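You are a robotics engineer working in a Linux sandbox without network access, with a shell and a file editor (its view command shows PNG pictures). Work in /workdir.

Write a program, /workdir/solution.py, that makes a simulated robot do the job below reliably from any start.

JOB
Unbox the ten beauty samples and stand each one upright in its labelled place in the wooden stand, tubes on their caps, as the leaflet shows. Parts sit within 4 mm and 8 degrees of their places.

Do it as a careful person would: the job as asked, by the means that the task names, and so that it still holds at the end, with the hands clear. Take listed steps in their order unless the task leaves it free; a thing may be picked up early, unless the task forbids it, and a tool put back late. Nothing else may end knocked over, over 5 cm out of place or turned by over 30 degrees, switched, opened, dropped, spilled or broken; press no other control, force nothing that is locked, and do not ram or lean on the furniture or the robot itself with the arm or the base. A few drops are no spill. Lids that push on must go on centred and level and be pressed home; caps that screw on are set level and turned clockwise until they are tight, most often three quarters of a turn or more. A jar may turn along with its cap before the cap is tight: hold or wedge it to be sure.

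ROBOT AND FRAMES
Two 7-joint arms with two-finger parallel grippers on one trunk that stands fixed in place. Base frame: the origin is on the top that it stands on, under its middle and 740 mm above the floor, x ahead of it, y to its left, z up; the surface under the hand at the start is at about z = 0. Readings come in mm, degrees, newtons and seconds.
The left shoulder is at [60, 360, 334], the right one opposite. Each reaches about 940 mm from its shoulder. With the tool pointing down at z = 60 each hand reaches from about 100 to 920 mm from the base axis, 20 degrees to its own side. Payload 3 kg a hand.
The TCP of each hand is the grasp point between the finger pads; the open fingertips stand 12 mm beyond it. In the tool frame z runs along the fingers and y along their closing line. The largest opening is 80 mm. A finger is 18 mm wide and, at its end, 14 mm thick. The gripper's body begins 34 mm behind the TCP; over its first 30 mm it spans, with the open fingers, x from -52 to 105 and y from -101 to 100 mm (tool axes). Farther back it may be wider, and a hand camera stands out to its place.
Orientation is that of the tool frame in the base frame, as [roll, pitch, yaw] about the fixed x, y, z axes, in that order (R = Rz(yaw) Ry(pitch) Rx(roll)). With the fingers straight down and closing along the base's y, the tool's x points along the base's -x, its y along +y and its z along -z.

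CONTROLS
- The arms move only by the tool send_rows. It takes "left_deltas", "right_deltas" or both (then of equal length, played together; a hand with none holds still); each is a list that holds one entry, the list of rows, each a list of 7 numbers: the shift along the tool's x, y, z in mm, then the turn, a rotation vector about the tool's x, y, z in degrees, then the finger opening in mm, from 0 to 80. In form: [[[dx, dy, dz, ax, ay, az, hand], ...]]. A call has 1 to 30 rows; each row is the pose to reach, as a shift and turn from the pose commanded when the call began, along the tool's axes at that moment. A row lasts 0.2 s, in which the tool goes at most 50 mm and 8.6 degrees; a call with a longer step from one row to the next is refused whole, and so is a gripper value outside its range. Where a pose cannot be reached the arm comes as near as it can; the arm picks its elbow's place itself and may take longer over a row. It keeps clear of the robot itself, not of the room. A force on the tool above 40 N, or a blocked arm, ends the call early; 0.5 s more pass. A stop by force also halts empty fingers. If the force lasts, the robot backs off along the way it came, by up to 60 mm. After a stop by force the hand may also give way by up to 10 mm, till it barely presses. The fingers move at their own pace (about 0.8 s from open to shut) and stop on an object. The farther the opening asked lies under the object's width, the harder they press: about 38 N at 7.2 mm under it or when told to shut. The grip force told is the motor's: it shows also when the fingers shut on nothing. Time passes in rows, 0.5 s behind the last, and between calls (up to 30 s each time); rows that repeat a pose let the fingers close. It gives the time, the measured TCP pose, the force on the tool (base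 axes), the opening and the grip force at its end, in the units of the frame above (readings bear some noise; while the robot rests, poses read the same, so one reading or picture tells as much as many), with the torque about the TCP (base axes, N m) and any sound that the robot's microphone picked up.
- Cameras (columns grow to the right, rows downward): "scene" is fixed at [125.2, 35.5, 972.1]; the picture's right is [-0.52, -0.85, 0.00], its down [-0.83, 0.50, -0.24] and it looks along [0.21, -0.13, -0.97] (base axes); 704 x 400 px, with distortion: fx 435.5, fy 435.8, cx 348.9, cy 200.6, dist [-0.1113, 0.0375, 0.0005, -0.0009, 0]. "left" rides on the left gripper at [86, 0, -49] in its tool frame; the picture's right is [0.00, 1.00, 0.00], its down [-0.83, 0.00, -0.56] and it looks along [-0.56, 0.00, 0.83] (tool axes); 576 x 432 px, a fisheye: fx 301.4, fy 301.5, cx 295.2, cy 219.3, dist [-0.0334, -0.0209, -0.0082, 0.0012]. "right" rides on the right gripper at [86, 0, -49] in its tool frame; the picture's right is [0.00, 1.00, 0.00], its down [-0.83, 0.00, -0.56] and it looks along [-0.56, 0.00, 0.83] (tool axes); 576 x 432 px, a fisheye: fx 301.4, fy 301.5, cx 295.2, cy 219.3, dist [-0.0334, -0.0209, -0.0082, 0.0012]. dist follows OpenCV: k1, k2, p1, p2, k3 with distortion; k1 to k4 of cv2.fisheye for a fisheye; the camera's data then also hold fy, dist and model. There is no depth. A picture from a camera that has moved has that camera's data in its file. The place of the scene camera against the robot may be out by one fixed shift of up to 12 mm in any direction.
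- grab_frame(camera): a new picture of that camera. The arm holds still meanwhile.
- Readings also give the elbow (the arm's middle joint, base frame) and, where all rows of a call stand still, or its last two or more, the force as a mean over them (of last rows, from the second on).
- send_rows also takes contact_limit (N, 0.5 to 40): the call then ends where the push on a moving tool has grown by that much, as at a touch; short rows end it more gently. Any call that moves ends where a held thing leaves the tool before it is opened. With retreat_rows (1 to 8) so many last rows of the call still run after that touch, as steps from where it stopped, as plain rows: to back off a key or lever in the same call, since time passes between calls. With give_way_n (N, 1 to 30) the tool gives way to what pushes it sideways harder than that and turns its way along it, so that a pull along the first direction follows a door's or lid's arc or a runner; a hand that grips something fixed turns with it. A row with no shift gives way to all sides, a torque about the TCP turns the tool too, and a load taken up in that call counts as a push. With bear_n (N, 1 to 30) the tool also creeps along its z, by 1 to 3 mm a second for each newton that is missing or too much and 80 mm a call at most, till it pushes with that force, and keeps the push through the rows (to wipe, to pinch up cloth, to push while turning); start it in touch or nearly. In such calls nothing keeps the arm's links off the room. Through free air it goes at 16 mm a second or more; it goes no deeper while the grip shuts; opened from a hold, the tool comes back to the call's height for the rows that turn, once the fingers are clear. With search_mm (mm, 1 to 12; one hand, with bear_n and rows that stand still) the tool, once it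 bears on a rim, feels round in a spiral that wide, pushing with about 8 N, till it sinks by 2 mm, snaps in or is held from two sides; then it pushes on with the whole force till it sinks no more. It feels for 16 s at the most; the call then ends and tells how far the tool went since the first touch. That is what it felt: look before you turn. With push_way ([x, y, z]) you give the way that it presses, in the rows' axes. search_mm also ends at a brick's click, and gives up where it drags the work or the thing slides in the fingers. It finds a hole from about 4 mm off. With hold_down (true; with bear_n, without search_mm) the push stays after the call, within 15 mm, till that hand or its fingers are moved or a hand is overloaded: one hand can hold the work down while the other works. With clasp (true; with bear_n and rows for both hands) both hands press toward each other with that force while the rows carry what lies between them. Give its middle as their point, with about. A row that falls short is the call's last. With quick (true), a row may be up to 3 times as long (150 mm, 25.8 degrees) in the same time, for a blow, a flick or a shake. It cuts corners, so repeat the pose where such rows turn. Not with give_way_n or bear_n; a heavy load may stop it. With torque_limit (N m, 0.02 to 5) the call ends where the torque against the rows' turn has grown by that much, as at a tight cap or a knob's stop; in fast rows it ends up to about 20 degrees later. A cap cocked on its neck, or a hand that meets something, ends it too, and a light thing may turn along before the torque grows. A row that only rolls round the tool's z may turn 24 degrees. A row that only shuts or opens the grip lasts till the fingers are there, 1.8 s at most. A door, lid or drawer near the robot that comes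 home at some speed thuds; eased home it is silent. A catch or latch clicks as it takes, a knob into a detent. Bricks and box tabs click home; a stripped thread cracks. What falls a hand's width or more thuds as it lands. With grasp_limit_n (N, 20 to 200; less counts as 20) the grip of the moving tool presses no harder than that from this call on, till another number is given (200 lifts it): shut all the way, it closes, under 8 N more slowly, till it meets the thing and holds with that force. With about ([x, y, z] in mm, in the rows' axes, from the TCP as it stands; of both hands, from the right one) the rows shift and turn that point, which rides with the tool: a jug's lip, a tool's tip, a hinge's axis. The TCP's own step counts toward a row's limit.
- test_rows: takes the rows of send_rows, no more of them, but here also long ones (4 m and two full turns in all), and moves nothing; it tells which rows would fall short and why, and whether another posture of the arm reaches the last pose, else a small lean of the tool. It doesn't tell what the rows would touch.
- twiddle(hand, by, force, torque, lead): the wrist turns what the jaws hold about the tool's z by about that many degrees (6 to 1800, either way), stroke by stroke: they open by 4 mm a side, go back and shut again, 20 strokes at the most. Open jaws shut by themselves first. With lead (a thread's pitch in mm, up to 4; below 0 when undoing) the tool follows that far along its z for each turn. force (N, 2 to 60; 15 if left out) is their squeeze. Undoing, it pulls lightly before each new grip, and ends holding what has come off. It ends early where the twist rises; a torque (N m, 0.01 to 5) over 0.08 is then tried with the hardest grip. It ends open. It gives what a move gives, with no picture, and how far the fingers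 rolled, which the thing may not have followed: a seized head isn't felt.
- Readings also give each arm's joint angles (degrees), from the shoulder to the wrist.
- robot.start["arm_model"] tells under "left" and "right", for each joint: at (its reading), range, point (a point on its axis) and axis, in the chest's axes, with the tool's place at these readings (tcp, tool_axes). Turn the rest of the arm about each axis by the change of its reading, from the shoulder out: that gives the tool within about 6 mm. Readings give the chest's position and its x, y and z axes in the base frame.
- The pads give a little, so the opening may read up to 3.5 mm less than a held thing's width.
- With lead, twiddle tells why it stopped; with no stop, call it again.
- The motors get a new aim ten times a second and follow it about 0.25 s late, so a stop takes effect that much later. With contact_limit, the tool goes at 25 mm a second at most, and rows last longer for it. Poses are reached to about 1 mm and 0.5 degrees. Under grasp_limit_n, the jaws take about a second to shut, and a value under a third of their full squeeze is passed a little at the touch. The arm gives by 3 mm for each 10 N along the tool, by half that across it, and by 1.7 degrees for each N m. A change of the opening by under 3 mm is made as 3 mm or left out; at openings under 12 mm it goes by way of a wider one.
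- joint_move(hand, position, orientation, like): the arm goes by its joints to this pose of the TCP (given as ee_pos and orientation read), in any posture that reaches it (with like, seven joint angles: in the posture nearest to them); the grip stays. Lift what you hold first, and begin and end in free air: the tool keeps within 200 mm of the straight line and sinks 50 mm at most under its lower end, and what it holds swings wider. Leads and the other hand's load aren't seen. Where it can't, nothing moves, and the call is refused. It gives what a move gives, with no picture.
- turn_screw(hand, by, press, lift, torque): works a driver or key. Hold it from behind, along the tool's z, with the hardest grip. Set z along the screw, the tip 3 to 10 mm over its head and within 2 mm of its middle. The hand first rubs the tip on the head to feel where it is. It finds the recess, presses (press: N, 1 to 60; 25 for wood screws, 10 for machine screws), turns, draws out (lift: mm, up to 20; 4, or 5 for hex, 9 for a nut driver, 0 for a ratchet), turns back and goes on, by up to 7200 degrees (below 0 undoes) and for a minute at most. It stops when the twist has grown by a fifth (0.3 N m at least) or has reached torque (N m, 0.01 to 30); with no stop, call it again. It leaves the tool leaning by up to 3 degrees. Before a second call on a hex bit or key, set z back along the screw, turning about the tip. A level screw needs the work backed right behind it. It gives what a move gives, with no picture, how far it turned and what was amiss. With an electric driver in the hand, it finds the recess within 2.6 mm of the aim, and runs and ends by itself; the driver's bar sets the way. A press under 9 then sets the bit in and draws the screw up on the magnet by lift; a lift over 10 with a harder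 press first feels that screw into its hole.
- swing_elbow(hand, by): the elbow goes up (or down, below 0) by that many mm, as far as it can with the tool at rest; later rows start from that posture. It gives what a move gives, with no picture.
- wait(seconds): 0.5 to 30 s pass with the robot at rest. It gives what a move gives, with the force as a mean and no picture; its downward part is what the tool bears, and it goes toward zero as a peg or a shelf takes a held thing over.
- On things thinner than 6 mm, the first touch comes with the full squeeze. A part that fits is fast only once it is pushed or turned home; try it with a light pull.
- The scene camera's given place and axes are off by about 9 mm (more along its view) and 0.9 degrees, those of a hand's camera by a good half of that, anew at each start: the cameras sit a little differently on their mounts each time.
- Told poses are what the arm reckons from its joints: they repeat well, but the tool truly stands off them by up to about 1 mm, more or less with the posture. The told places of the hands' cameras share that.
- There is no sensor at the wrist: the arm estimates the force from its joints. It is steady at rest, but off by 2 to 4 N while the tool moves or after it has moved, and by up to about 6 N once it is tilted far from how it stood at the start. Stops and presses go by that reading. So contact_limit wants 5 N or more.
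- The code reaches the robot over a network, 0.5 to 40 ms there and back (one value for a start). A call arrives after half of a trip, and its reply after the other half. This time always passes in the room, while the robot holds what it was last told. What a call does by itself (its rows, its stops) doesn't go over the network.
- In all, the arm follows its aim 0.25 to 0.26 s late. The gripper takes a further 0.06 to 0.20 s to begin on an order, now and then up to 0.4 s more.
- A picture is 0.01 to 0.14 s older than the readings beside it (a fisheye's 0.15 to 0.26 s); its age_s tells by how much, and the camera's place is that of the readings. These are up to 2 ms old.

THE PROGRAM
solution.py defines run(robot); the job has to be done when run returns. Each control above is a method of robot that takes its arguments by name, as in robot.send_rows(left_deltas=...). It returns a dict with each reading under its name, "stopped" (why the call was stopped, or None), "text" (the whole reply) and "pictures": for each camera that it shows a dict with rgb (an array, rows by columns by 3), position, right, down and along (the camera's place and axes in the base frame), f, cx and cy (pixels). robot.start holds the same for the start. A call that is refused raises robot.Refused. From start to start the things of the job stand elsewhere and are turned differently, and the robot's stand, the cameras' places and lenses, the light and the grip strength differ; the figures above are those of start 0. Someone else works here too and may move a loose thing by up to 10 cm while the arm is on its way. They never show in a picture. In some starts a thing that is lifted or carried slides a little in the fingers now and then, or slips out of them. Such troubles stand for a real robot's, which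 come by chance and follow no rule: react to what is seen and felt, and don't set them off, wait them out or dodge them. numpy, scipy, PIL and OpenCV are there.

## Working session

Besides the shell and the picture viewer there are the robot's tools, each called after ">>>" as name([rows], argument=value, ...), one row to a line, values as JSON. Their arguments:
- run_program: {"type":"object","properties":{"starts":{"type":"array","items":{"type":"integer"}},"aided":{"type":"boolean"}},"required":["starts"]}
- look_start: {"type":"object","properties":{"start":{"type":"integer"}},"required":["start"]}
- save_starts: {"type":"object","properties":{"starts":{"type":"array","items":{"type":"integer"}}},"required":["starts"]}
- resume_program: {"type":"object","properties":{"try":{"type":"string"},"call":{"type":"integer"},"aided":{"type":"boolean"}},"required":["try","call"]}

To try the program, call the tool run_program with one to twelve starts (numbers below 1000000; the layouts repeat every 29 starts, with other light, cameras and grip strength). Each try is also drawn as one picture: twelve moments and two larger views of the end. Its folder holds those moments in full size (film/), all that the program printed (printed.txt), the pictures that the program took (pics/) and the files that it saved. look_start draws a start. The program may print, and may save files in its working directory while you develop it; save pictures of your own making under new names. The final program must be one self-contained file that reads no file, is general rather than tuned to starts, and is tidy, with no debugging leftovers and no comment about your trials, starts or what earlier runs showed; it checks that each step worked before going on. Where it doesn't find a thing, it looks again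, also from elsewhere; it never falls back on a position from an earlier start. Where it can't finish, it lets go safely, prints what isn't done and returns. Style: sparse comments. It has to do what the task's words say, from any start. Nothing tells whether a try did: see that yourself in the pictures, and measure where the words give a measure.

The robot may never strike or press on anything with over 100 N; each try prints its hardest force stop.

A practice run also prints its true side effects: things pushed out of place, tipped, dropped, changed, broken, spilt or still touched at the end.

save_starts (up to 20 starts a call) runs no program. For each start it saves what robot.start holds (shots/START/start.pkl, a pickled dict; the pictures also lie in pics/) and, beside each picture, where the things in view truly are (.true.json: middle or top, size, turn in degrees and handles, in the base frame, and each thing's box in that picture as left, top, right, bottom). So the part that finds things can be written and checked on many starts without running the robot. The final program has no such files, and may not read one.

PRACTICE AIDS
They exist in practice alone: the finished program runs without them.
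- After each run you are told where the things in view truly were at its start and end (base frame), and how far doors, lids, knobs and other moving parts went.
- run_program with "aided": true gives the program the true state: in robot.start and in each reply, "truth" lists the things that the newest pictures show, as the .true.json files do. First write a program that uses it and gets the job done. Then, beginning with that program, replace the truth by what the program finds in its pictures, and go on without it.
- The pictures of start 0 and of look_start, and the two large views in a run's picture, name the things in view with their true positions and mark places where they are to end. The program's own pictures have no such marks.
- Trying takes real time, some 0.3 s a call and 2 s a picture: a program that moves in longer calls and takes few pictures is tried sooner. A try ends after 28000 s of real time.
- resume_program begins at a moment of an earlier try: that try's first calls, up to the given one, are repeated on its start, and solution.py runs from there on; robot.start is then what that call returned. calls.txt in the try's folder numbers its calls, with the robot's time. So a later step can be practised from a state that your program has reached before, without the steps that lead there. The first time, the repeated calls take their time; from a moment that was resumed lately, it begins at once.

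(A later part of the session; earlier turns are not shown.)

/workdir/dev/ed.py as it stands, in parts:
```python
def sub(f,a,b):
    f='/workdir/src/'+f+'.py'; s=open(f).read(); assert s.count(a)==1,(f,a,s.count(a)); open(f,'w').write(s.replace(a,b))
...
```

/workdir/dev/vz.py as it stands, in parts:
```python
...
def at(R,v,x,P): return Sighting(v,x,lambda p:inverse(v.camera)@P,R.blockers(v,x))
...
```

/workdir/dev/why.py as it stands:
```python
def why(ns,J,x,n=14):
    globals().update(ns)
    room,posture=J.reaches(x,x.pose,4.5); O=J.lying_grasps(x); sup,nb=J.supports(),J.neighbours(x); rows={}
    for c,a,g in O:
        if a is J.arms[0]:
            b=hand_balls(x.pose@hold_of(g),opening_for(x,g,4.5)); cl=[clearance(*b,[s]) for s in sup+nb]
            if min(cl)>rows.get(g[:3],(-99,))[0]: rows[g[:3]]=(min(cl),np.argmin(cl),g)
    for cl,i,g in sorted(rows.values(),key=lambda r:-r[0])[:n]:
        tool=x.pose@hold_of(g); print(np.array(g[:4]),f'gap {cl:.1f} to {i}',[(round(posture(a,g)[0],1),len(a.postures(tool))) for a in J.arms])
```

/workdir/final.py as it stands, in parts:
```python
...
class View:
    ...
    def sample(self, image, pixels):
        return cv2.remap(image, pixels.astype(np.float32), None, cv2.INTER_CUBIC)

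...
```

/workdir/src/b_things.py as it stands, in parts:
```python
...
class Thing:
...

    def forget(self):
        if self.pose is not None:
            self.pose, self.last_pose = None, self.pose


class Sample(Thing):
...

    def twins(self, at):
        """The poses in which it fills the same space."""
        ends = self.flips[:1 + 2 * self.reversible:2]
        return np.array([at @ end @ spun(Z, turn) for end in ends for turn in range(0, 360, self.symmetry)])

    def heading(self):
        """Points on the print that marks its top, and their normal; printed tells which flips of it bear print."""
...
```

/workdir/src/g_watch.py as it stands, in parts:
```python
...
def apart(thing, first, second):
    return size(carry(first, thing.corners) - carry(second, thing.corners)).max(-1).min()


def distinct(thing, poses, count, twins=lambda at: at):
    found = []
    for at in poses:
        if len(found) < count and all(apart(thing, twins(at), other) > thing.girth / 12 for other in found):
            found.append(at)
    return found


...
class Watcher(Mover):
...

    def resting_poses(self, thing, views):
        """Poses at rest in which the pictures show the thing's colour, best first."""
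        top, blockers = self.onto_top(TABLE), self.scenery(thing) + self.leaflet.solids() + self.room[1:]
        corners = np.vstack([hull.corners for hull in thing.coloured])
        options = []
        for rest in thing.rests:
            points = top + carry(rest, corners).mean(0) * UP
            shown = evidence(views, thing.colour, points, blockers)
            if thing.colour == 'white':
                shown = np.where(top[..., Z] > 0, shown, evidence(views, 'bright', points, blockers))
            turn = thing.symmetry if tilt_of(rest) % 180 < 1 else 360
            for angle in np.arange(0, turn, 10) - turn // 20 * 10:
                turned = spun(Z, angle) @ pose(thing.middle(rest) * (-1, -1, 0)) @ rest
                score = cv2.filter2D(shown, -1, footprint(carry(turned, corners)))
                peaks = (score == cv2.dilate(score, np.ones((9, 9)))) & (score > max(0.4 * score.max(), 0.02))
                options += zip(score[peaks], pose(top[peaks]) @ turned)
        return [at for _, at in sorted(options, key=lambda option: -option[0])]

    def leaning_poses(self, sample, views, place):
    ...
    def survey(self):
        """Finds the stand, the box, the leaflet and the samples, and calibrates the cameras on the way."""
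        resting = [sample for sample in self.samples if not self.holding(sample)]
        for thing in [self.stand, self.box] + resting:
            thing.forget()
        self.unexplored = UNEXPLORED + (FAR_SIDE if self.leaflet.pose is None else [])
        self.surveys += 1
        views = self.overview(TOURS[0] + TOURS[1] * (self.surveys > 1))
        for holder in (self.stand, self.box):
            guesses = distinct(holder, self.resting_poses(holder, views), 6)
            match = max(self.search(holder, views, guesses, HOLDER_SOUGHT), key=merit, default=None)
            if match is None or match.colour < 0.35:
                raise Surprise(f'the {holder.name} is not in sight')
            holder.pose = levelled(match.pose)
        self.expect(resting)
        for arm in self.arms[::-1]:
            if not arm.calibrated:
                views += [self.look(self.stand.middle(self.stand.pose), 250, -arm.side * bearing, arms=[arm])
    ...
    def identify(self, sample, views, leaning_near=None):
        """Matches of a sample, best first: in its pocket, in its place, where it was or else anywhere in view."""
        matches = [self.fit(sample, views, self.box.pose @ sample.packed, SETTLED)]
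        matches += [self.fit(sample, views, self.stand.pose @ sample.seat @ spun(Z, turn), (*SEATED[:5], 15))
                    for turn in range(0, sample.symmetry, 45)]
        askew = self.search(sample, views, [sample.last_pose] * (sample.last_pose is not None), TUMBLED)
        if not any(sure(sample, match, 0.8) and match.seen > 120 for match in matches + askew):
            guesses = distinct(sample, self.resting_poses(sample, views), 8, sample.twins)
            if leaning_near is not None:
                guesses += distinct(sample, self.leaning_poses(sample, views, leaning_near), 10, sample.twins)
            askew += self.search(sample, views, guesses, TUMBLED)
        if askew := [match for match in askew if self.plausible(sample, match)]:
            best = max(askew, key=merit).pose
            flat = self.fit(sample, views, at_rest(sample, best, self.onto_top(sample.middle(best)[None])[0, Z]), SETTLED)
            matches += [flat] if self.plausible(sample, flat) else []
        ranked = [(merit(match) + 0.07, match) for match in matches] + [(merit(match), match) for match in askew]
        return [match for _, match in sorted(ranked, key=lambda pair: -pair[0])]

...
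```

```bash
cd /workdir; cat src/h_job.py; cat dev/build.sh dev/spy.py dev/ed.py dev/tr.sh
```

```text
# ---------------------------------------------------------------- the job

HOVER = 26
NUDGES = [(0, 0), (0, 0), (2, 0), (-2, 0), (0, 2), (0, -2)]


class Job(Watcher):
    @contextmanager
    def trying(self, sample, reach):
        """Brings the arms to a reach, and counts it against that reach if the work there fails."""
        try:
            self.arrange(reach.arm, reach.top, reach.other_posture)
            yield reach.arm
        except Setback:
            sample.failures[sector(reach.arm, reach.grasp)] += 1
            raise

    def close_on(self, arm, sample, grasp):
        """Slides the open fingers over the sample and grips it."""
        hold, opening = hold_of(grasp), arm.asked
        goal = sample.pose @ hold
        flat = sample.thin and abs(sample.pose[Z, X]) > 0.9 and not self.holding(sample)
        arm.glide(raised(arm.trimmed(goal), -3 * flat), pace=2 if flat else 5, contact_limit=6 if flat else 8)
        if size(arm.tool[:3, 3] - goal[:3, 3]) > 3 + flat:
            raise Setback(f'the fingers met something above the {sample.name}')
        arm.grip(gently=sample.soft and opening > 25)
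        if not fits_fingers(sample, hold, arm.opening):
            arm.set_fingers(opening)
            raise Setback(f'the fingers missed the {sample.name}')
        arm.held, arm.hold = sample, hold
        self.just_surveyed = False

    def drag(self, sample):
        sample.failures['stuck'] += 1
        try:
            drag = self.plan_drag(sample)
            with self.trying(sample, drag.reach) as arm:
                self.review(self.snap(arm, 0))
                self.go(arm, raised(drag.tool, 12), pace=8, contact_limit=8)
                arm.glide(raised(drag.tool, -5), pace=2, contact_limit=6)
                arm.rows(arm.line(arm.aim, pose(drag.shift) @ arm.aim, 3), bear_n=8, push_way=arm.downward())
                arm.aim, sample.pose = arm.tool, pose(0.7 * drag.shift) @ sample.pose
                self.rise(arm)
        finally:
            sample.forget()

    def take(self, sample, reach):
        hold = hold_of(reach.grasp)
        with self.trying(sample, reach) as arm:
            self.review(self.snap(arm, opening_for(sample, reach.grasp, TAKE_PLAY)))
            self.go(arm, raised(sample.pose @ hold, STANDOFF))
            self.sight(arm, sample)
            try:
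                self.go(arm, raised(sample.pose @ hold, 40))
                self.close_on(arm, sample, reach.grasp)
            except Setback:
                sample.forget()
                raise
            self.rise(arm)
            self.measure_hold(arm, self.snap(arm))

    def hand_over(self, giver, meeting):
        sample, taker = giver.held, self.other(giver)
        self.arrange(taker, meeting.taker_posture, meeting.giver_posture)
        if self.measure_hold(giver, self.snap(taker, opening_for(sample, meeting.grasp, TAKE_PLAY))) > 8:
            raise Surprise(f'the {sample.name} has slid in the fingers')
        start = taker.aim
        try:
            self.go(taker, backed(sample.pose @ hold_of(meeting.grasp), 45))
            self.close_on(taker, sample, meeting.grasp)
        except Setback:
            sample.failures[sector(taker, meeting.grasp)] += 1
            taker.glide(start, pace=15)
            self.check_grip(giver)
            raise
        giver.held = None
        giver.set_fingers(opening_for(sample, grasp_of(giver.hold), TAKE_PLAY))
        giver.glide(backed(giver.aim, STANDOFF), pace=15)
        self.check_grip(taker)

    def lower(self, arm, goal):
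        """Lowers the held sample slowly till it touches."""
        depth, goal = arm.tool[Z, 3] - goal[Z, 3], arm.trimmed(goal)
        steps = [*np.arange(1.5, min(depth, 10), 1.5), *np.arange(12, depth - 1, 3), depth, depth]
        arm.rows([raised(goal, depth - step) for step in steps], contact_limit=6)
        self.check_grip(arm)

    def insert(self, arm, goal, drop):
        """Tells whether the held sample went into its hole."""
        deep_enough = goal[Z, 3] + max(6.5, drop + 2)
        self.lower(arm, raised(goal, drop - 0.5))
        if arm.tool[Z, 3] > deep_enough and arm.held.tried and not arm.held.thin:
            arm.feel_for_hole()
            self.check_grip(arm)
        return arm.tool[Z, 3] <= deep_enough

    def release(self, arm, at, play):
        sample, arm.held = arm.held, None
        sample.pose = at
        arm.set_fingers(opening_for(sample, grasp_of(arm.hold), play))
        self.rise(arm)

    def align(self, arm, closely=False):
        view = self.snap(arm)
        self.review(view)
        self.measure_stand(view)
        if self.measure_hold(arm, view, closely) > 7:
            raise Surprise(f'the {arm.held.name} has slid in the fingers')

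    def put(self, sample, put):
        seat = inverse(self.stand.pose) @ put.at
        with self.trying(sample, put.reach) as arm:
            self.align(arm)
            for nudge in NUDGES:
                self.go(arm, raised(self.stand.pose @ seat @ arm.hold, HOLE_DEPTH + HOVER))
                self.align(arm, sample.thin or sample.tried)
                goal = self.stand.pose @ seat @ arm.hold
                goal = pose(np.r_[nudge[0] * unit(goal[:2, X]) + nudge[1] * unit(goal[:2, Y]), 0]) @ goal
                self.go(arm, raised(goal, HOLE_DEPTH + 4), pace=5, contact_limit=8)
                if self.insert(arm, goal, put.drop):
                    break
                sample.tried = True
            else:
                sample.failures['put'] += 1
                raise Setback(f'the {sample.name} did not go in')
            self.release(arm, self.stand.pose @ seat, RELEASE_PLAY)
        view = self.snap(arm)
        self.measure_stand(view)
        self.inspect(sample, [view])

    def set_down(self, arm):
        sample, put = arm.held, self.plan_rest(arm)
        self.arrange(arm, put.reach.top, put.reach.other_posture)
        self.measure_hold(arm, self.snap(arm))
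        self.go(arm, raised(put.at @ arm.hold, HOVER))
        self.lower(arm, raised(put.at @ arm.hold, -4))
        self.release(arm, put.at, TAKE_PLAY)
        sample.forget()

    def advance(self, sample):
        """Takes the next step that the state of things calls for."""
        arm = self.holding(sample)
        missing = [each for each in self.samples if each.pose is None and each.failures['find'] < 2]
        if not self.surveyed:
            self.survey()
        elif missing:
            try:
                self.find(missing[0])
            except Setback:
                missing[0].failures['find'] += 1
                raise
        elif sample.pose is None or sample.failures['stuck'] >= 4:
            return
        elif arm is None and (reach := self.plan_take(sample)):
            self.take(sample, reach)
        elif arm is None:
            self.drag(sample)
        elif not sample.thin and sample.failures.pop('put', 0):
            self.set_down(arm)
        elif put := self.plan_put(arm):
            self.put(sample, put)
        elif meeting := self.plan_meeting(arm):
            self.hand_over(arm, meeting)
        else:
            sample.failures[sector(arm, grasp_of(arm.hold))] += 1
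            self.set_down(arm)

    def attempt(self, step, *arguments):
        try:
            step(*arguments)
        except (Setback, Surprise) as trouble:
            print(trouble)
            for arm in self.arms:
                with suppress(Surprise):
                    self.rise(arm)

    def bring(self, sample):
        sample.failures['stuck'] = 0
        for _ in range(24):
            if not sample.done:
                self.attempt(self.advance, sample)
        for _ in range(3):
            if arm := self.holding(sample):
                self.attempt(self.set_down, arm)

    def check_all(self):
        views = [self.look(self.stand.middle(self.stand.pose), 280, bearing, 55) for bearing in (-40, 0, 40)]
        self.measure_stand(views[1])
        for sample in self.samples:
            if sample.done:
                self.inspect(sample, views)

    def run(self):
        for arm in self.arms:
            arm.glide(raised(arm.aim, max(0, 360 - arm.aim[Z, 3])))
        for _ in range(3):
            for sample in self.samples:
                self.bring(sample)
            if self.surveyed:
                self.attempt(self.check_all)
            if all(sample.done for sample in self.samples):
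                break
        right, left = self.arms
        self.attempt(self.arrange, right, self.parked[right][0], self.parked[left][0])
        left_over = [sample.name for sample in self.samples if not sample.done]
        print(f'Not in their places: {", ".join(left_over)}.' if left_over else 'All ten samples stand in their places.')


def run(robot):
    Job(robot).run()
cd /workdir; cat src/*.py > final.py; cat final.py dev/spy.py > solution.py; echo "INJECT.update($1)" >> solution.py; python3 -c "import solution"


import pickle as _pk, traceback as _tb, time as _tm, sys as _sys
_KEYS=dict(zip([s.name for s in make_samples()],['large','small','shampoo','mask','hand cream','polish','vial','lipstick','balm','serum']),stand='sample stand',box='july')
def _who(k=2,n=9):
    f=_sys._getframe(k); out=[]
    while f and len(out)<n:
        if f.f_code.co_name not in('<genexpr>','<listcomp>','run','call','<module>','__enter__','attempt','advance','bring','rows','glide','_fit','_run'): out.append(f.f_code.co_name)
        if f.f_code.co_name=='run': break
        f=f.f_back
    return '<'.join(out)
class _Spy:
    def __init__(s,r):
        s.r=r; s.start=r.start; s.Refused=r.Refused; s.log=[]; s.calls=[]; s.last=r.start; s.txt=open('trace.txt','w'); s.n=0; s.job=None; s.truth={}; s.refused=0; s.forces=0
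    def note(s,t): s.txt.write(t+'\n'); s.txt.flush()
    def __getattr__(s,name):
        def call(**kw):
            s.n+=1; who=_who(1)
            try: r=getattr(s.r,name)(**kw)
            except s.Refused as e:
                s.n-=1; s.refused+=1; s.note(f"  REFUSED {who} {kw.get('hand')} {np.round(kw.get('like',0))} {str(e)[:150]}"); raise
            st={k:v for k,v in r.items() if k not in('pictures','truth','text')}
            if name=='grab_frame':
                J=s.job; a=[a for a in J.arms if a.name==kw['camera']][0]
                r2={k:v for k,v in r.items() if k!='text'}; r2['state']={k:v for k,v in s.last.items() if k not in('pictures','truth','text')}; r2['call']=s.n
                r2['extra']=dict(hold=a.hold,held=a.held and a.held.name,holds={b.name:(b.held and b.held.name,b.hold) for b in J.arms},stand=J.stand.pose,box=J.box.pose,leaflet=J.leaflet.pose,wall=J.wall.pose,poses={x.name:x.pose for x in J.samples},last={x.name:x.last_pose for x in J.samples},done={x.name:x.done for x in J.samples},mounts=[b.mount for b in J.arms])
                s.truth={t['name']:t for t in r.get('truth',[])}
                s.log.append((who.replace('snap<',''),kw['camera'],r2)); s.note(f'{s.n} PIC {len(s.log)-1} {kw["camera"][0]} {who}')
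            elif name!='test_rows':
                s.last=r; h=kw.get('hand') or ('left' if 'left_deltas' in kw else 'right')
                odd={k:v for k,v in st.items() if k not in s.start and 'mean' not in k and 'allow' not in k and 'stopped' not in k and 'so far' not in k}
                stop=str(r['stopped'] or '').replace('the force on the tool changed by as much as was asked','CONTACT')
                line=f"{s.n} t{r['t']} {name[:4]} {h[0]} {who} p{np.round(r[h+'_ee_pos'],1)} q{np.round(r[h+'_joint angles']).astype(int)} F{r[h+'_force']} op{r[h+'_opening']} {stop} {odd or ''}"
                s.note(line); ('search_mm' in kw) and s.note('    TEXT '+r['text'].replace('\n',' | ')[:420]); s.calls.append((s.n,name,kw,st))
                if (r['stopped'] or odd) and not ('lower' in who and 'CONTACT' in stop and 'heard' not in odd): print(s.n,who,stop[:90],str(odd or '')[:90])
            return r
        return call
_S=None
_fit0=Watcher.fit
def _fit(self,thing,views,guess,spread,pivot=None,rounds=4):
    m=_fit0(self,thing,views,guess,spread,pivot,rounds); who=_who(2,3)
    if 'review' in who and (m.seen<50 or m.edges>0.68): return m
    t=[t for n,t in _S.truth.items() if _KEYS[thing.name] in n and 'leaflet' not in n]
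    e=f" err{thing.middle(m.pose)-t[0]['centre']} tilt{tilt_of(m.pose):.0f}/{t[0]['tilt']}" if t else ''
    _S.note(f"    fit {who} {thing.name} v{len(views)} e{m.edges:.2f} c{m.colour:.2f} s{m.spill:.2f} n{m.seen} {m.steps} at{thing.middle(m.pose)}{e}")
    return m
Watcher.fit=_fit
def _wrap(name):
    f=getattr(Job,name)
    def call(self,*a):
        t=_tm.time(); r=f(self,*a)
        def d(x):
            if isinstance(x,Reach): return f"{x.arm.name[0]}{np.array(x.grasp)}"
            if isinstance(x,Put): return f"{d(x.reach)} drop {x.drop}"
            if isinstance(x,Drag): return f'{x.reach.arm.name} {x.tool[:3,3]} {x.shift}'
            if isinstance(x,Meeting): return str(np.array(x.grasp))
            return str(getattr(x,'name',x if x is None or isinstance(x,(float,bool,np.bool_)) else ''))[:14]
        _S.note(f"  == {name} {d(a[0])} -> {d(r)} {_tm.time()-t:.1f}s"); return r
    setattr(Job,name,call)
for _n in ('plan_drag','plan_take','plan_put','plan_meeting','plan_rest','insert'): _wrap(_n)
_print=print
def print(*a):
    _print(f'[{_S.n}]',*a); _S.note('!!! '+' '.join(map(str,a)))
INJECT={}
_rng=np.random.default_rng(1); _did=set()
_ins=Job.insert
def _insert(self,arm,goal,drop):
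    if INJECT.get('offset') and not arm.held.thin and ('o',arm.held.name) not in _did:
        _did.add(('o',arm.held.name)); a=_rng.uniform(0,6.28); d=INJECT['offset']*np.array([np.cos(a),np.sin(a),0]); _S.note(f'INJ offset {d}'); goal=pose(d)@goal; arm.glide(raised(goal,HOLE_DEPTH+4),pace=5)
    return _ins(self,arm,goal,drop)
Job.insert=_insert
_trav=Job.travel
def _travel(self,arm,goal):
    s=arm.held
    if s and self.samples.index(s) in INJECT.get('drop',()) and ('d',s.name) not in _did and size(arm.tool[:3,3]-arm.tool_at(goal)[:3,3])>60:
        _did.add(('d',s.name)); q=self.route(arm,goal)[0]; arm.swing(arm.joints+_rng.uniform(.15,1)*(q-arm.joints)); print('INJ drop',s.name,arm.tool[:3,3])
        arm.set_fingers(min(80,arm.opening+12)); arm.set_fingers(0); self.check_grip(arm)
    return _trav(self,arm,goal)
Job.travel=_travel
_rise=Job.rise
def _rise2(self,arm):
    s=arm.held
    if s and self.samples.index(s) in INJECT.get('drop',()) and ('d',s.name) not in _did and _rng.uniform()<INJECT.get('lift',0.7):
        _did.add(('d',s.name)); h=_rng.uniform(40,140); g=raised(arm.aim,h); arm.rows(arm.line(arm.aim,raised(arm.aim,25),7)+arm.line(raised(arm.aim,25),g,30)); print('INJ drop at lift',s.name,round(h))
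        arm.rows([pose(_rng.normal(0,INJECT.get('kick',12),3)*(1,1,0)+20*UP)@arm.aim@from_step(np.r_[0,0,0,_rng.normal(0,3,3).clip(-4,4)])]*2,[min(80,arm.opening+8)]*2); arm.set_fingers(min(80,arm.opening+12)); arm.set_fingers(0); self.check_grip(arm)
    return _rise(self,arm)
Job.rise=_rise2
def run(robot):
    global _rng,_S
    _rng=np.random.default_rng(int(abs(robot.start['pictures']['scene']['position'][0])*100))
    if 'pick' in INJECT: INJECT['drop']=set(_rng.choice(INJECT['from'],INJECT['pick'],replace=False))
    np.set_printoptions(precision=1,suppress=True,linewidth=200)
    _S=s=_Spy(robot); t0=_tm.time()
    try: s.job=Job(s); s.job.run()
    except Exception: _tb.print_exc(limit=-5)
    finally:
        _pk.dump(s.log,open('log.pkl','wb')); _pk.dump((robot.start,s.calls),open('calls.pkl','wb')); print('real',round(_tm.time()-t0),'cpu',round(_tm.process_time()),'pics',len(s.log),'t',s.last['t'],'refused',s.refused)
def sub(f,a,b):
    f='/workdir/src/'+f+'.py'; s=open(f).read(); assert s.count(a)==1,(f,a,s.count(a)); open(f,'w').write(s.replace(a,b))
def cut(f,a,b,new):
    f='/workdir/src/'+f+'.py'; s=open(f).read(); assert s.count(a)==1,(f,a,s.count(a)); i=s.index(a); j=s.index(b,i+1) if b else len(s); open(f,'w').write(s[:i]+new+s[j:])
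# usage: tr.sh run from to [grep] [width]
awk -v a=$2 -v b=$3 '($1+0>=a && $1+0<=b) {on=1} ($1+0>b) {on=0} on' runs/$1/trace.txt | grep -E "${4:-.}" | grep -v "snap<" | sed -e 's/swing<travel<//; s/the commanded pose.*measured//; s/  */ /g; s/\[ /[/g; s/ \]/]/g; s/\(\.[0-9][0-9]\)[0-9]*/\1/g; s/set_fingers/sf/; s/measure_/m_/g; s/identify/id/; s/\(n[0-9]*\) \[[^]]*\]/\1/; s/q\[[^]]*\]//; s/ sachet//; s/stopped in row//; s/trying<//; s/ F\[[^]]*\]//' | awk '/m_hold.* v2/ {n++; if (n%19!=0) next} {print}' | uniq | cut -c1-${5:-150}
```

```bash
cd /workdir; cat dev/t28.py dev/t32.py dev/vz.py dev/t31.py dev/mock.py; ls runs | tail -40 | tr '\n' ' '; df -h . | tail -1
```

```text
from vz import *
from why import why
def go(name,k,idx,lean=False,plan=True):
    R=Run(name); J=R.J; x=J.samples[k]
    vs=[R.view(i) for i in idx]; R.restore(vs[-1]); x.pose=None; x.last_pose=None; T=R.true(vs,x); t=time.time()
    ms=J.identify(x,vs,np.array(T['centre'])+(20,-20,0) if lean else None); print(name,x.name,T['centre'],T['tilt'],[(fm(m),x.middle(m.pose).round(),round(tilt_of(m.pose))) for m in ms[:3]],f'{time.time()-t:.1f}s')
    x.pose=ms[0].pose
    if plan:
        t=time.time(); r=J.plan_take(x); print('  take',r and (r.arm.name,np.array(r.grasp)),f'{time.time()-t:.1f}s')
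        if not r:
            t=time.time()
            try: d=J.plan_drag(x); print('  drag',d.reach.arm.name,d.tool[:3,3],d.tool[:3,2],d.shift,f'{time.time()-t:.1f}s')
            except Setback as e: print('  ',e,time.time()-t)
    return [show(R,v,x,x.pose,H=260,W=300) for v in vs[:2]]
if __name__=='__main__':
    ims=go('019_start154',0,(17,18,25,26),True)+go('019_start146',9,(101,102))+go('019_start147',1,(27,28))+go('019_start147',2,(46,47))+go('019_start150',7,(80,81))
    cv2.imwrite('v/a.png',np.vstack([np.hstack(ims[::2]),np.hstack(ims[1::2])]))
from vz import *
R=Run('019_start146'); J=R.J; x=J.samples[9]; vs=[R.view(i) for i in (101,102)]; R.restore(vs[-1]); x.pose=None
print([x.middle(p).round() for p in distinct(x,J.resting_poses(x,vs),8,x.twins)])
ims=[big(v,.8)[::-1,::-1] for v in vs]
R=Run('019_start154'); J=R.J; x=J.samples[0]; vs=[R.view(i) for i in (17,18)]; R.restore(vs[-1]); x.pose=None
P=distinct(x,J.leaning_poses(x,vs,np.array([450,-20,60.])),30,x.twins); print([(x.middle(p).round(),round(tilt_of(p))) for p in P[:10]])
for i,p in enumerate(P):
    m=J.fit(x,vs,p,TUMBLED,rounds=5)
    if m.edges>.65: print(i,fm(m),x.middle(m.pose),tilt_of(m.pose))
ims+=[cv2.resize(cv2.cvtColor((v.share('cream').astype(float)*(1-v.share('wood'))*255).astype(np.uint8),cv2.COLOR_GRAY2BGR),ims[0].shape[1::-1])[::-1,::-1] for v in vs[:1]]
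cv2.imwrite('v/a.png',np.hstack(ims))
R=Run('019_start150'); J=R.J; x=J.samples[7]; vs=[R.view(i) for i in (80,81)]; R.restore(vs[-1]); x.pose=J.identify(x,vs)[0].pose
skin=carry(x.pose,x.skin); O=J.obstacles(x); beside=[(a,h) for a,h in O if carry(a,h.corners)[:,2].max()>skin[:,2].min()+6]
for b in (90,270): print([round(clearance(skin+s*rot(Z,b)@(60,0,0),0,beside,25),1) for s in np.linspace(0,1,7)])
spot=np.r_[x.middle(x.pose)[:2],48]
for turn in (0,180):
  for lean in(0,-15,15,-30,30):
    b=hand_balls(backed(pose(spot,rot(Z,turn)@rot(Y,lean)@DOWN),12),0); cl=[clearance(*b,[s]) for s in O]; print(turn,lean,round(min(cl),1),np.argmin(cl),O[np.argmin(cl)][1].colour)
import sys,pickle,time,copy; sys.path.insert(0,'/workdir/dev')
from mock import *
from sheet import sheet
np.set_printoptions(precision=2,suppress=True,linewidth=220)
import os
ns=load(*sorted(f[:-3] for f in os.listdir('/workdir/src') if f.endswith('.py') and f[0] in os.environ.get('PARTS','abcdefg'))); globals().update(ns)
class Run:
    def __init__(s,name,cal=True):
        s.name=name; s.L=pickle.load(open(f'/workdir/runs/{name}/log.pkl','rb')); s.start,s.calls=pickle.load(open(f'/workdir/runs/{name}/calls.pkl','rb'))
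        s.J=Watcher(s); s.A={a.name:a for a in s.J.arms}
        f=f'/workdir/v/mount_{name}.pkl'
        if cal and os.path.exists(f):
            for a,m in zip(s.J.arms,pickle.load(open(f,'rb'))): a.mount=m
        elif cal and 'mounts' in s.L[-1][2]['extra']:
            for a,m in zip(s.J.arms,s.L[-1][2]['extra']['mounts']): a.mount=m
        for a in s.J.arms: s.view([c for t,c,r in s.L].index(a.name))
    def view(s,i):
        t,c,r=s.L[i]
        for a in s.J.arms: a.read(r['state'])
        a=s.A[c]; v=View(a,r['pictures'][c],a.solids()[-2:]+s.J.other(a).solids()); v.tag=t; v.truth={x['name']:x for x in r.get('truth',[])}; v.extra=r['extra']; v.rgb=r['pictures'][c]['rgb']; v.i=i
        return v
    def true(s,views,x):
        k={'stand':'sample stand','box':'july','leaflet':'leaflet'}.get(x.name) or KEYS[s.J.samples.index(x)]
        for v in views:
            for n,t in v.truth.items():
                if k in n and ('leaflet' in n)==(k=='leaflet'): return t
    def restore(s,v):
        for x in s.J.samples: x.pose=v.extra['poses'][x.name]
        for k in('stand','box','leaflet','wall'):
            if k in v.extra: getattr(s.J,k).pose=v.extra[k]
    def world(s,v):
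        s.restore(v)
        T={n:t for n,t in v.truth.items()}
        for n,t in T.items():
            if n=='sample stand': s.J.stand.pose=tpose(ns,t)
            elif 'july' in n: s.J.box.pose=tpose(ns,t)
            for k,x in zip(KEYS,s.J.samples):
                if k in n and 'leaflet' not in n and (x.pose is None or t['tilt']<3): x.pose=tpose(ns,t)
        if v.extra['held']:
            x=[x for x in s.J.samples if x.name==v.extra['held']][0]; x.pose=v.tool@inverse(v.extra['hold'])
    def blockers(s,v,thing):
        return v.blockers+[q for x in s.J.samples+[s.J.stand,s.J.box] if x is not thing for q in x.solids()]
def draw(im,sg,steps,sc,col=(0,0,255),count=400):
    o,_=sg.outline(steps,count)
    for p,c in zip(sg.pixels(o.points,steps),o.contour): cv2.circle(im,tuple(((p+.5)*sc*8-4).astype(int)),8 if sc>1.5 else 4,col if c else (255,255,0),-1,cv2.LINE_AA,3)
def big(v,sc,gain=1): return cv2.convertScaleAbs(cv2.resize(v.rgb[:,:,::-1],None,fx=sc,fy=sc,interpolation=cv2.INTER_CUBIC),alpha=gain)
RUNS=['012_start28','012_start15','012_start27','012_start20','011_start15','011_start28','010_start2']
def crop(v,sg,steps,H=420,W=300,gain=1.3,over=True):
    uv=sg.pixels(sg.thing.corners,steps); c=(uv.min(0)+uv.max(0))/2; sc=min(W/(np.ptp(uv[:,0])+24),H/(np.ptp(uv[:,1])+24),6)
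    M=np.array([[-sc,0,W/2+sc*c[0]],[0,-sc,H/2+sc*c[1]]]); im=cv2.warpAffine(v.rgb[:,:,::-1],M,(W,H),flags=cv2.INTER_CUBIC)
    im=(255*(im/255.*gain).clip(0,1)**.8).astype(np.uint8)
    if over:
        o,_=sg.outline(steps,160)
        for p,k in zip(sg.pixels(o.points,steps),o.contour): cv2.circle(im,tuple(((M[:,:2]@p+M[:,2])*8).astype(int)),7,(0,255,0) if k else (255,255,0),-1,cv2.LINE_AA,3)
    return im
def label(im,s):
    for i,t in enumerate(s.split('\n')): cv2.putText(im,t,(3,14+15*i),0,.45,(0,0,255),1,cv2.LINE_AA)
    return im
def at(R,v,x,P): return Sighting(v,x,lambda p:inverse(v.camera)@P,R.blockers(v,x))
def show(R,v,x,P,text='',**k): return label(crop(v,at(R,v,x,P),np.zeros(6),**k),f'{v.i} {v.tag}\n{text}')
def yaw(P): return np.degrees(np.arctan2(-P[0,1],P[1,1]))
def fm(m): return f'e{m.edges:.2f} c{m.colour:.2f} s{m.spill:.2f} n{m.seen}'
import re,glob,numpy as np,sys
from collections import defaultdict
T=defaultdict(list);F=defaultdict(list)
for p in sorted(glob.glob(sys.argv[1]+'/trace.txt')):
    best=None
    for l in open(p).read().split('\n')+['']:
        m=re.match(r'\s+fit (\S*find\S*) (.*) v(\d+) e(\S+) c(\S+) s(\S+) n(\d+) .*err\[(.*)\] tilt(\d+)/(\d+)',l)
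        if m and 'identify' in m[1] and 'clues' not in m[1]:
            e,c,s,n=float(m[4]),float(m[5]),float(m[6]),int(m[7]); err=np.linalg.norm([float(x) for x in m[8].split()]); me=(e+.5*c*(1-s))*n/(n+10)
            if best is None or me>best[0]: best=(me,m[2],e,c,s,n,round(err),p[13:17])
        elif not l.startswith('    fit') and best:
            if best[2]>.6: (T if best[6]<7 else F)[best[1]].append(best[2:])
            best=None
for k in set(T)|set(F):
    t=np.array([x[:4] for x in T[k]]).reshape(-1,4)
    if len(t): print(k,len(t),'true e',np.percentile(t[:,0],[0,10,50]).round(2),'c',np.percentile(t[:,1],[0,50]).round(2),'s',np.percentile(t[:,2],[50,100]).round(2),'n',t[:,3].min())
    print('    false',k,sorted(F[k],reverse=True)[:7])
import sys,pickle,time,numpy as np
sys.path.insert(0,'/workdir/dev')
from lay import layout
def load(*parts):
    ns={}
    for p in parts: exec(compile(open(f'/workdir/src/{p}.py').read(),f'/workdir/src/{p}.py','exec'),ns)
    return ns
KEYS=['large','small','shampoo','mask','hand cream','polish','vial','lipstick','balm','serum']
def tpose(ns,t,length=None):
    R=ns['rot'](2,t['yaw']+90)@ns['rot'](1,t['tilt'] if t['tilt']>30 else 0)
    return ns['pose'](np.array(t['centre'])-R[:,2]*t['size'][2]/2,R)
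def set_truth(ns,J,T):
    P=ns['pose'];rot=ns['rot']
    for n,t in T.items():
        if n=='sample stand': J.stand.pose=tpose(ns,t)
        elif 'july' in n: J.box.pose=tpose(ns,t)
        elif 'leaflet' in n:
            J.leaflet.pose=P(t['centre'][:2]+[0],rot(2,t['yaw']+90))@P((-96.5,0,0),rot(1,27)); J.wall.pose=P((t['centre'][0]+105,0,0))
        else:
            for k,s in zip(KEYS,J.samples):
                if k in n: s.pose=tpose(ns,t)
    if J.stand.pose is None: J.stand.pose=P((0,-345,0))@J.box.pose
    if J.box.pose is None: J.box.pose=P((0,345,0))@J.stand.pose
class R0:
    def __init__(s,n): s.start=pickle.load(open(f'/workdir/shots/{n}/start.pkl','rb'))
if __name__=='__main__':
    ns=load('a_geometry','b_things','c_arm','e_plan'); globals().update({k:v for k,v in ns.items() if k[0]!='_'})
    for n in eval(sys.argv[1]):
        J=Planner(R0(n)); set_truth(ns,J,layout(n)); print('layout',n,J.stand.pose[:2,3],flush=True)
        for s in J.samples:
            t=time.time()
            r=J.plan_take(s)
            if not r: print('   NO TAKE',s.name); s.pose=J.stand.pose@s.seat; continue
            gap=lambda r,at,play,d:round(float(clearance(*hand_balls(raised(at@hold_of(r.grasp),d),opening_for(s,r.grasp,play)),J.obstacles(s))),1)
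            ag=lambda r:round(float(J.gap_between(r.arm,r.top,r.other_posture)))
            g=lambda r:tuple(round(float(x)) for x in r.grasp[:4])
            g0=gap(r,s.pose,4.5,0); txt=f'take {r.arm.name[0]}{g(r)} gap {g0} arms {ag(r)} {r.top.round().astype(int)}'; a=r.arm; a.held,a.hold=s,hold_of(r.grasp); p=J.plan_put(a); bad=g0<2.5 or ag(r)<30 or a.strain(r.top)>8
            if not p and (m:=J.plan_meeting(a)):
                a.held=None; a=J.other(a); a.held,a.hold=s,hold_of(m.grasp); p=J.plan_put(a); txt+=' meet'
            if p:
                g1=gap(p.reach,J.stand.pose@s.seat,2,p.drop); turn=round((p.reach.grasp.way-grasp_of(a.hold).way)%360)%360
                txt+=f' put {a.name[0]}{g(p.reach)} gap {g1} arms {ag(p.reach)} turn {turn} drop {p.drop} {p.reach.top.round().astype(int)}'; bad|=g1<2.5 or ag(p.reach)<30 or turn!=0 or a.strain(p.reach.top)>8
            else: txt+=' NO PUT'; bad=True
            if bad or len(sys.argv)>2 or abs(r.grasp.pitch)%90>36 or (p and abs(p.reach.grasp.pitch)>40): print(f'  {s.name:13s}{time.time()-t:4.1f}s',txt,flush=True)
            a.held=None; s.pose=J.stand.pose@s.seat
010_start2 011_start15 011_start28 012_start15 012_start20 012_start27 012_start28 013_start31 013_start56 014_start31 015_start31 015_start49 015_start56 016_start58 016_start61 016_start73 016_start77 016_start83 016_start86 017_start102 017_start106 018_start116 018_start117 018_start120 018_start121 018_start124 018_start127 018_start130 018_start132 018_start134 018_start142 019_start146 019_start147 019_start150 019_start151 019_start154 019_start157 019_start171 019_start173 020_start173 /dev/vda        252G  7.9G   74G  10% /
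```

```bash
cd /workdir; cp -r src src_ctx7; cat > dev/e17.py <<'E'
from ed import *
sub('b_things','''    def forget(self):
''','''    def twins(self, at):
        """The poses in which it fills the same space."""
        return at[None]

    def forget(self):
''')
sub('b_things','''    def twins(self, at):
        """The poses in which it fills the same space."""
        ends =''','''    def twins(self, at):
        ends =''')
sub('g_watch','def distinct(thing, poses, count, twins=lambda at: at):','def distinct(thing, poses, count):')
sub('g_watch','apart(thing, twins(at), other)','apart(thing, thing.twins(at), other)')
sub('g_watch','''    def resting_poses(self, thing, views):
        """Poses at rest in which the pictures show the thing's colour, best first."""''','''    def resting_poses(self, thing, views, count):
        """For each way to rest, the poses in which the pictures best show the thing's colour."""''')
sub('g_watch','''        options = []
        for rest in thing.rests:
            points = top''','''        found = []
        for rest in thing.rests:
            options, points = [], top''')
sub('g_watch','''        return [at for _, at in sorted(options, key=lambda option: -option[0])]
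''','''            found += distinct(thing, [at for _, at in sorted(options, key=lambda option: -option[0])], count)
        return found
''')
sub('g_watch','guesses = distinct(holder, self.resting_poses(holder, views), 6)','guesses = self.resting_poses(holder, views, 6)')
sub('g_watch','guesses = distinct(sample, self.resting_poses(sample, views), 8, sample.twins)','guesses = self.resting_poses(sample, views, 5)')
sub('g_watch','leaning_near), 10, sample.twins)','leaning_near), 25)')
E
cd dev; ./py e17.py; cd ..; dev/py dev/t28.py
```

```text
019_start154 large sachet [439.0, -5.0, 67.0] 93 [('e0.60 c0.93 s0.22 n589', array([455.,  23.,  62.]), 10), ('e0.62 c0.81 s0.38 n811', array([412.,   5.,  54.]), 9), ('e0.50 c0.78 s0.28 n730', array([451.,  24.,  73.]), 2)] 15.2s
  take ('right', array([90,  0, 96,  0,  0])) 0.2s
019_start146 serum carton [231.0, 38.0, 34.0] 90 [('e1.00 c0.77 s0.11 n226', array([231.,  38.,  34.]), 89), ('e1.00 c0.77 s0.11 n229', array([231.,  38.,  34.]), 89), ('e1.00 c0.77 s0.11 n209', array([231.,  38.,  34.]), 91)] 4.6s
  take ('right', array([  0, -90,  26,   7,   0])) 3.2s
019_start147 small sachet [476.0, -82.0, 3.0] 90 [('e0.85 c0.72 s0.30 n355', array([476., -83.,   6.]), 91), ('e0.86 c0.71 s0.29 n356', array([476., -83.,   6.]), 92), ('e0.86 c0.69 s0.29 n390', array([476., -83.,   6.]), 88)] 3.0s
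  take None 2.6s
   no way to get at the small sachet 0.6055235862731934
019_start147 shampoo can [477.0, -112.0, 22.0] 95 [('e0.84 c0.85 s0.32 n497', array([ 478., -113.,   17.]), 92), ('e0.81 c0.87 s0.30 n509', array([ 477., -114.,   19.]), 97), ('e0.82 c0.81 s0.30 n502', array([ 477., -114.,   19.]), 97)] 2.4s
  take None 24.7s
  drag left [ 480.05 -139.69   46.5 ] [ 0.  0. -1.] [  -0.47 -100.      0.  ] 0.5s
019_start150 lipstick [294.0, -200.0, 38.0] 90 [('e0.93 c0.68 s0.37 n320', array([ 295., -200.,   38.]), 91), ('e0.93 c0.67 s0.37 n336', array([ 295., -200.,   38.]), 91), ('e0.93 c0.67 s0.37 n336', array([ 295., -200.,   38.]), 91)] 2.7s
  take None 2.6s
   no way to get at the lipstick 0.6023235321044922
```

```bash
cd /workdir; sh dev/build.sh
```

```text
(no output)
```

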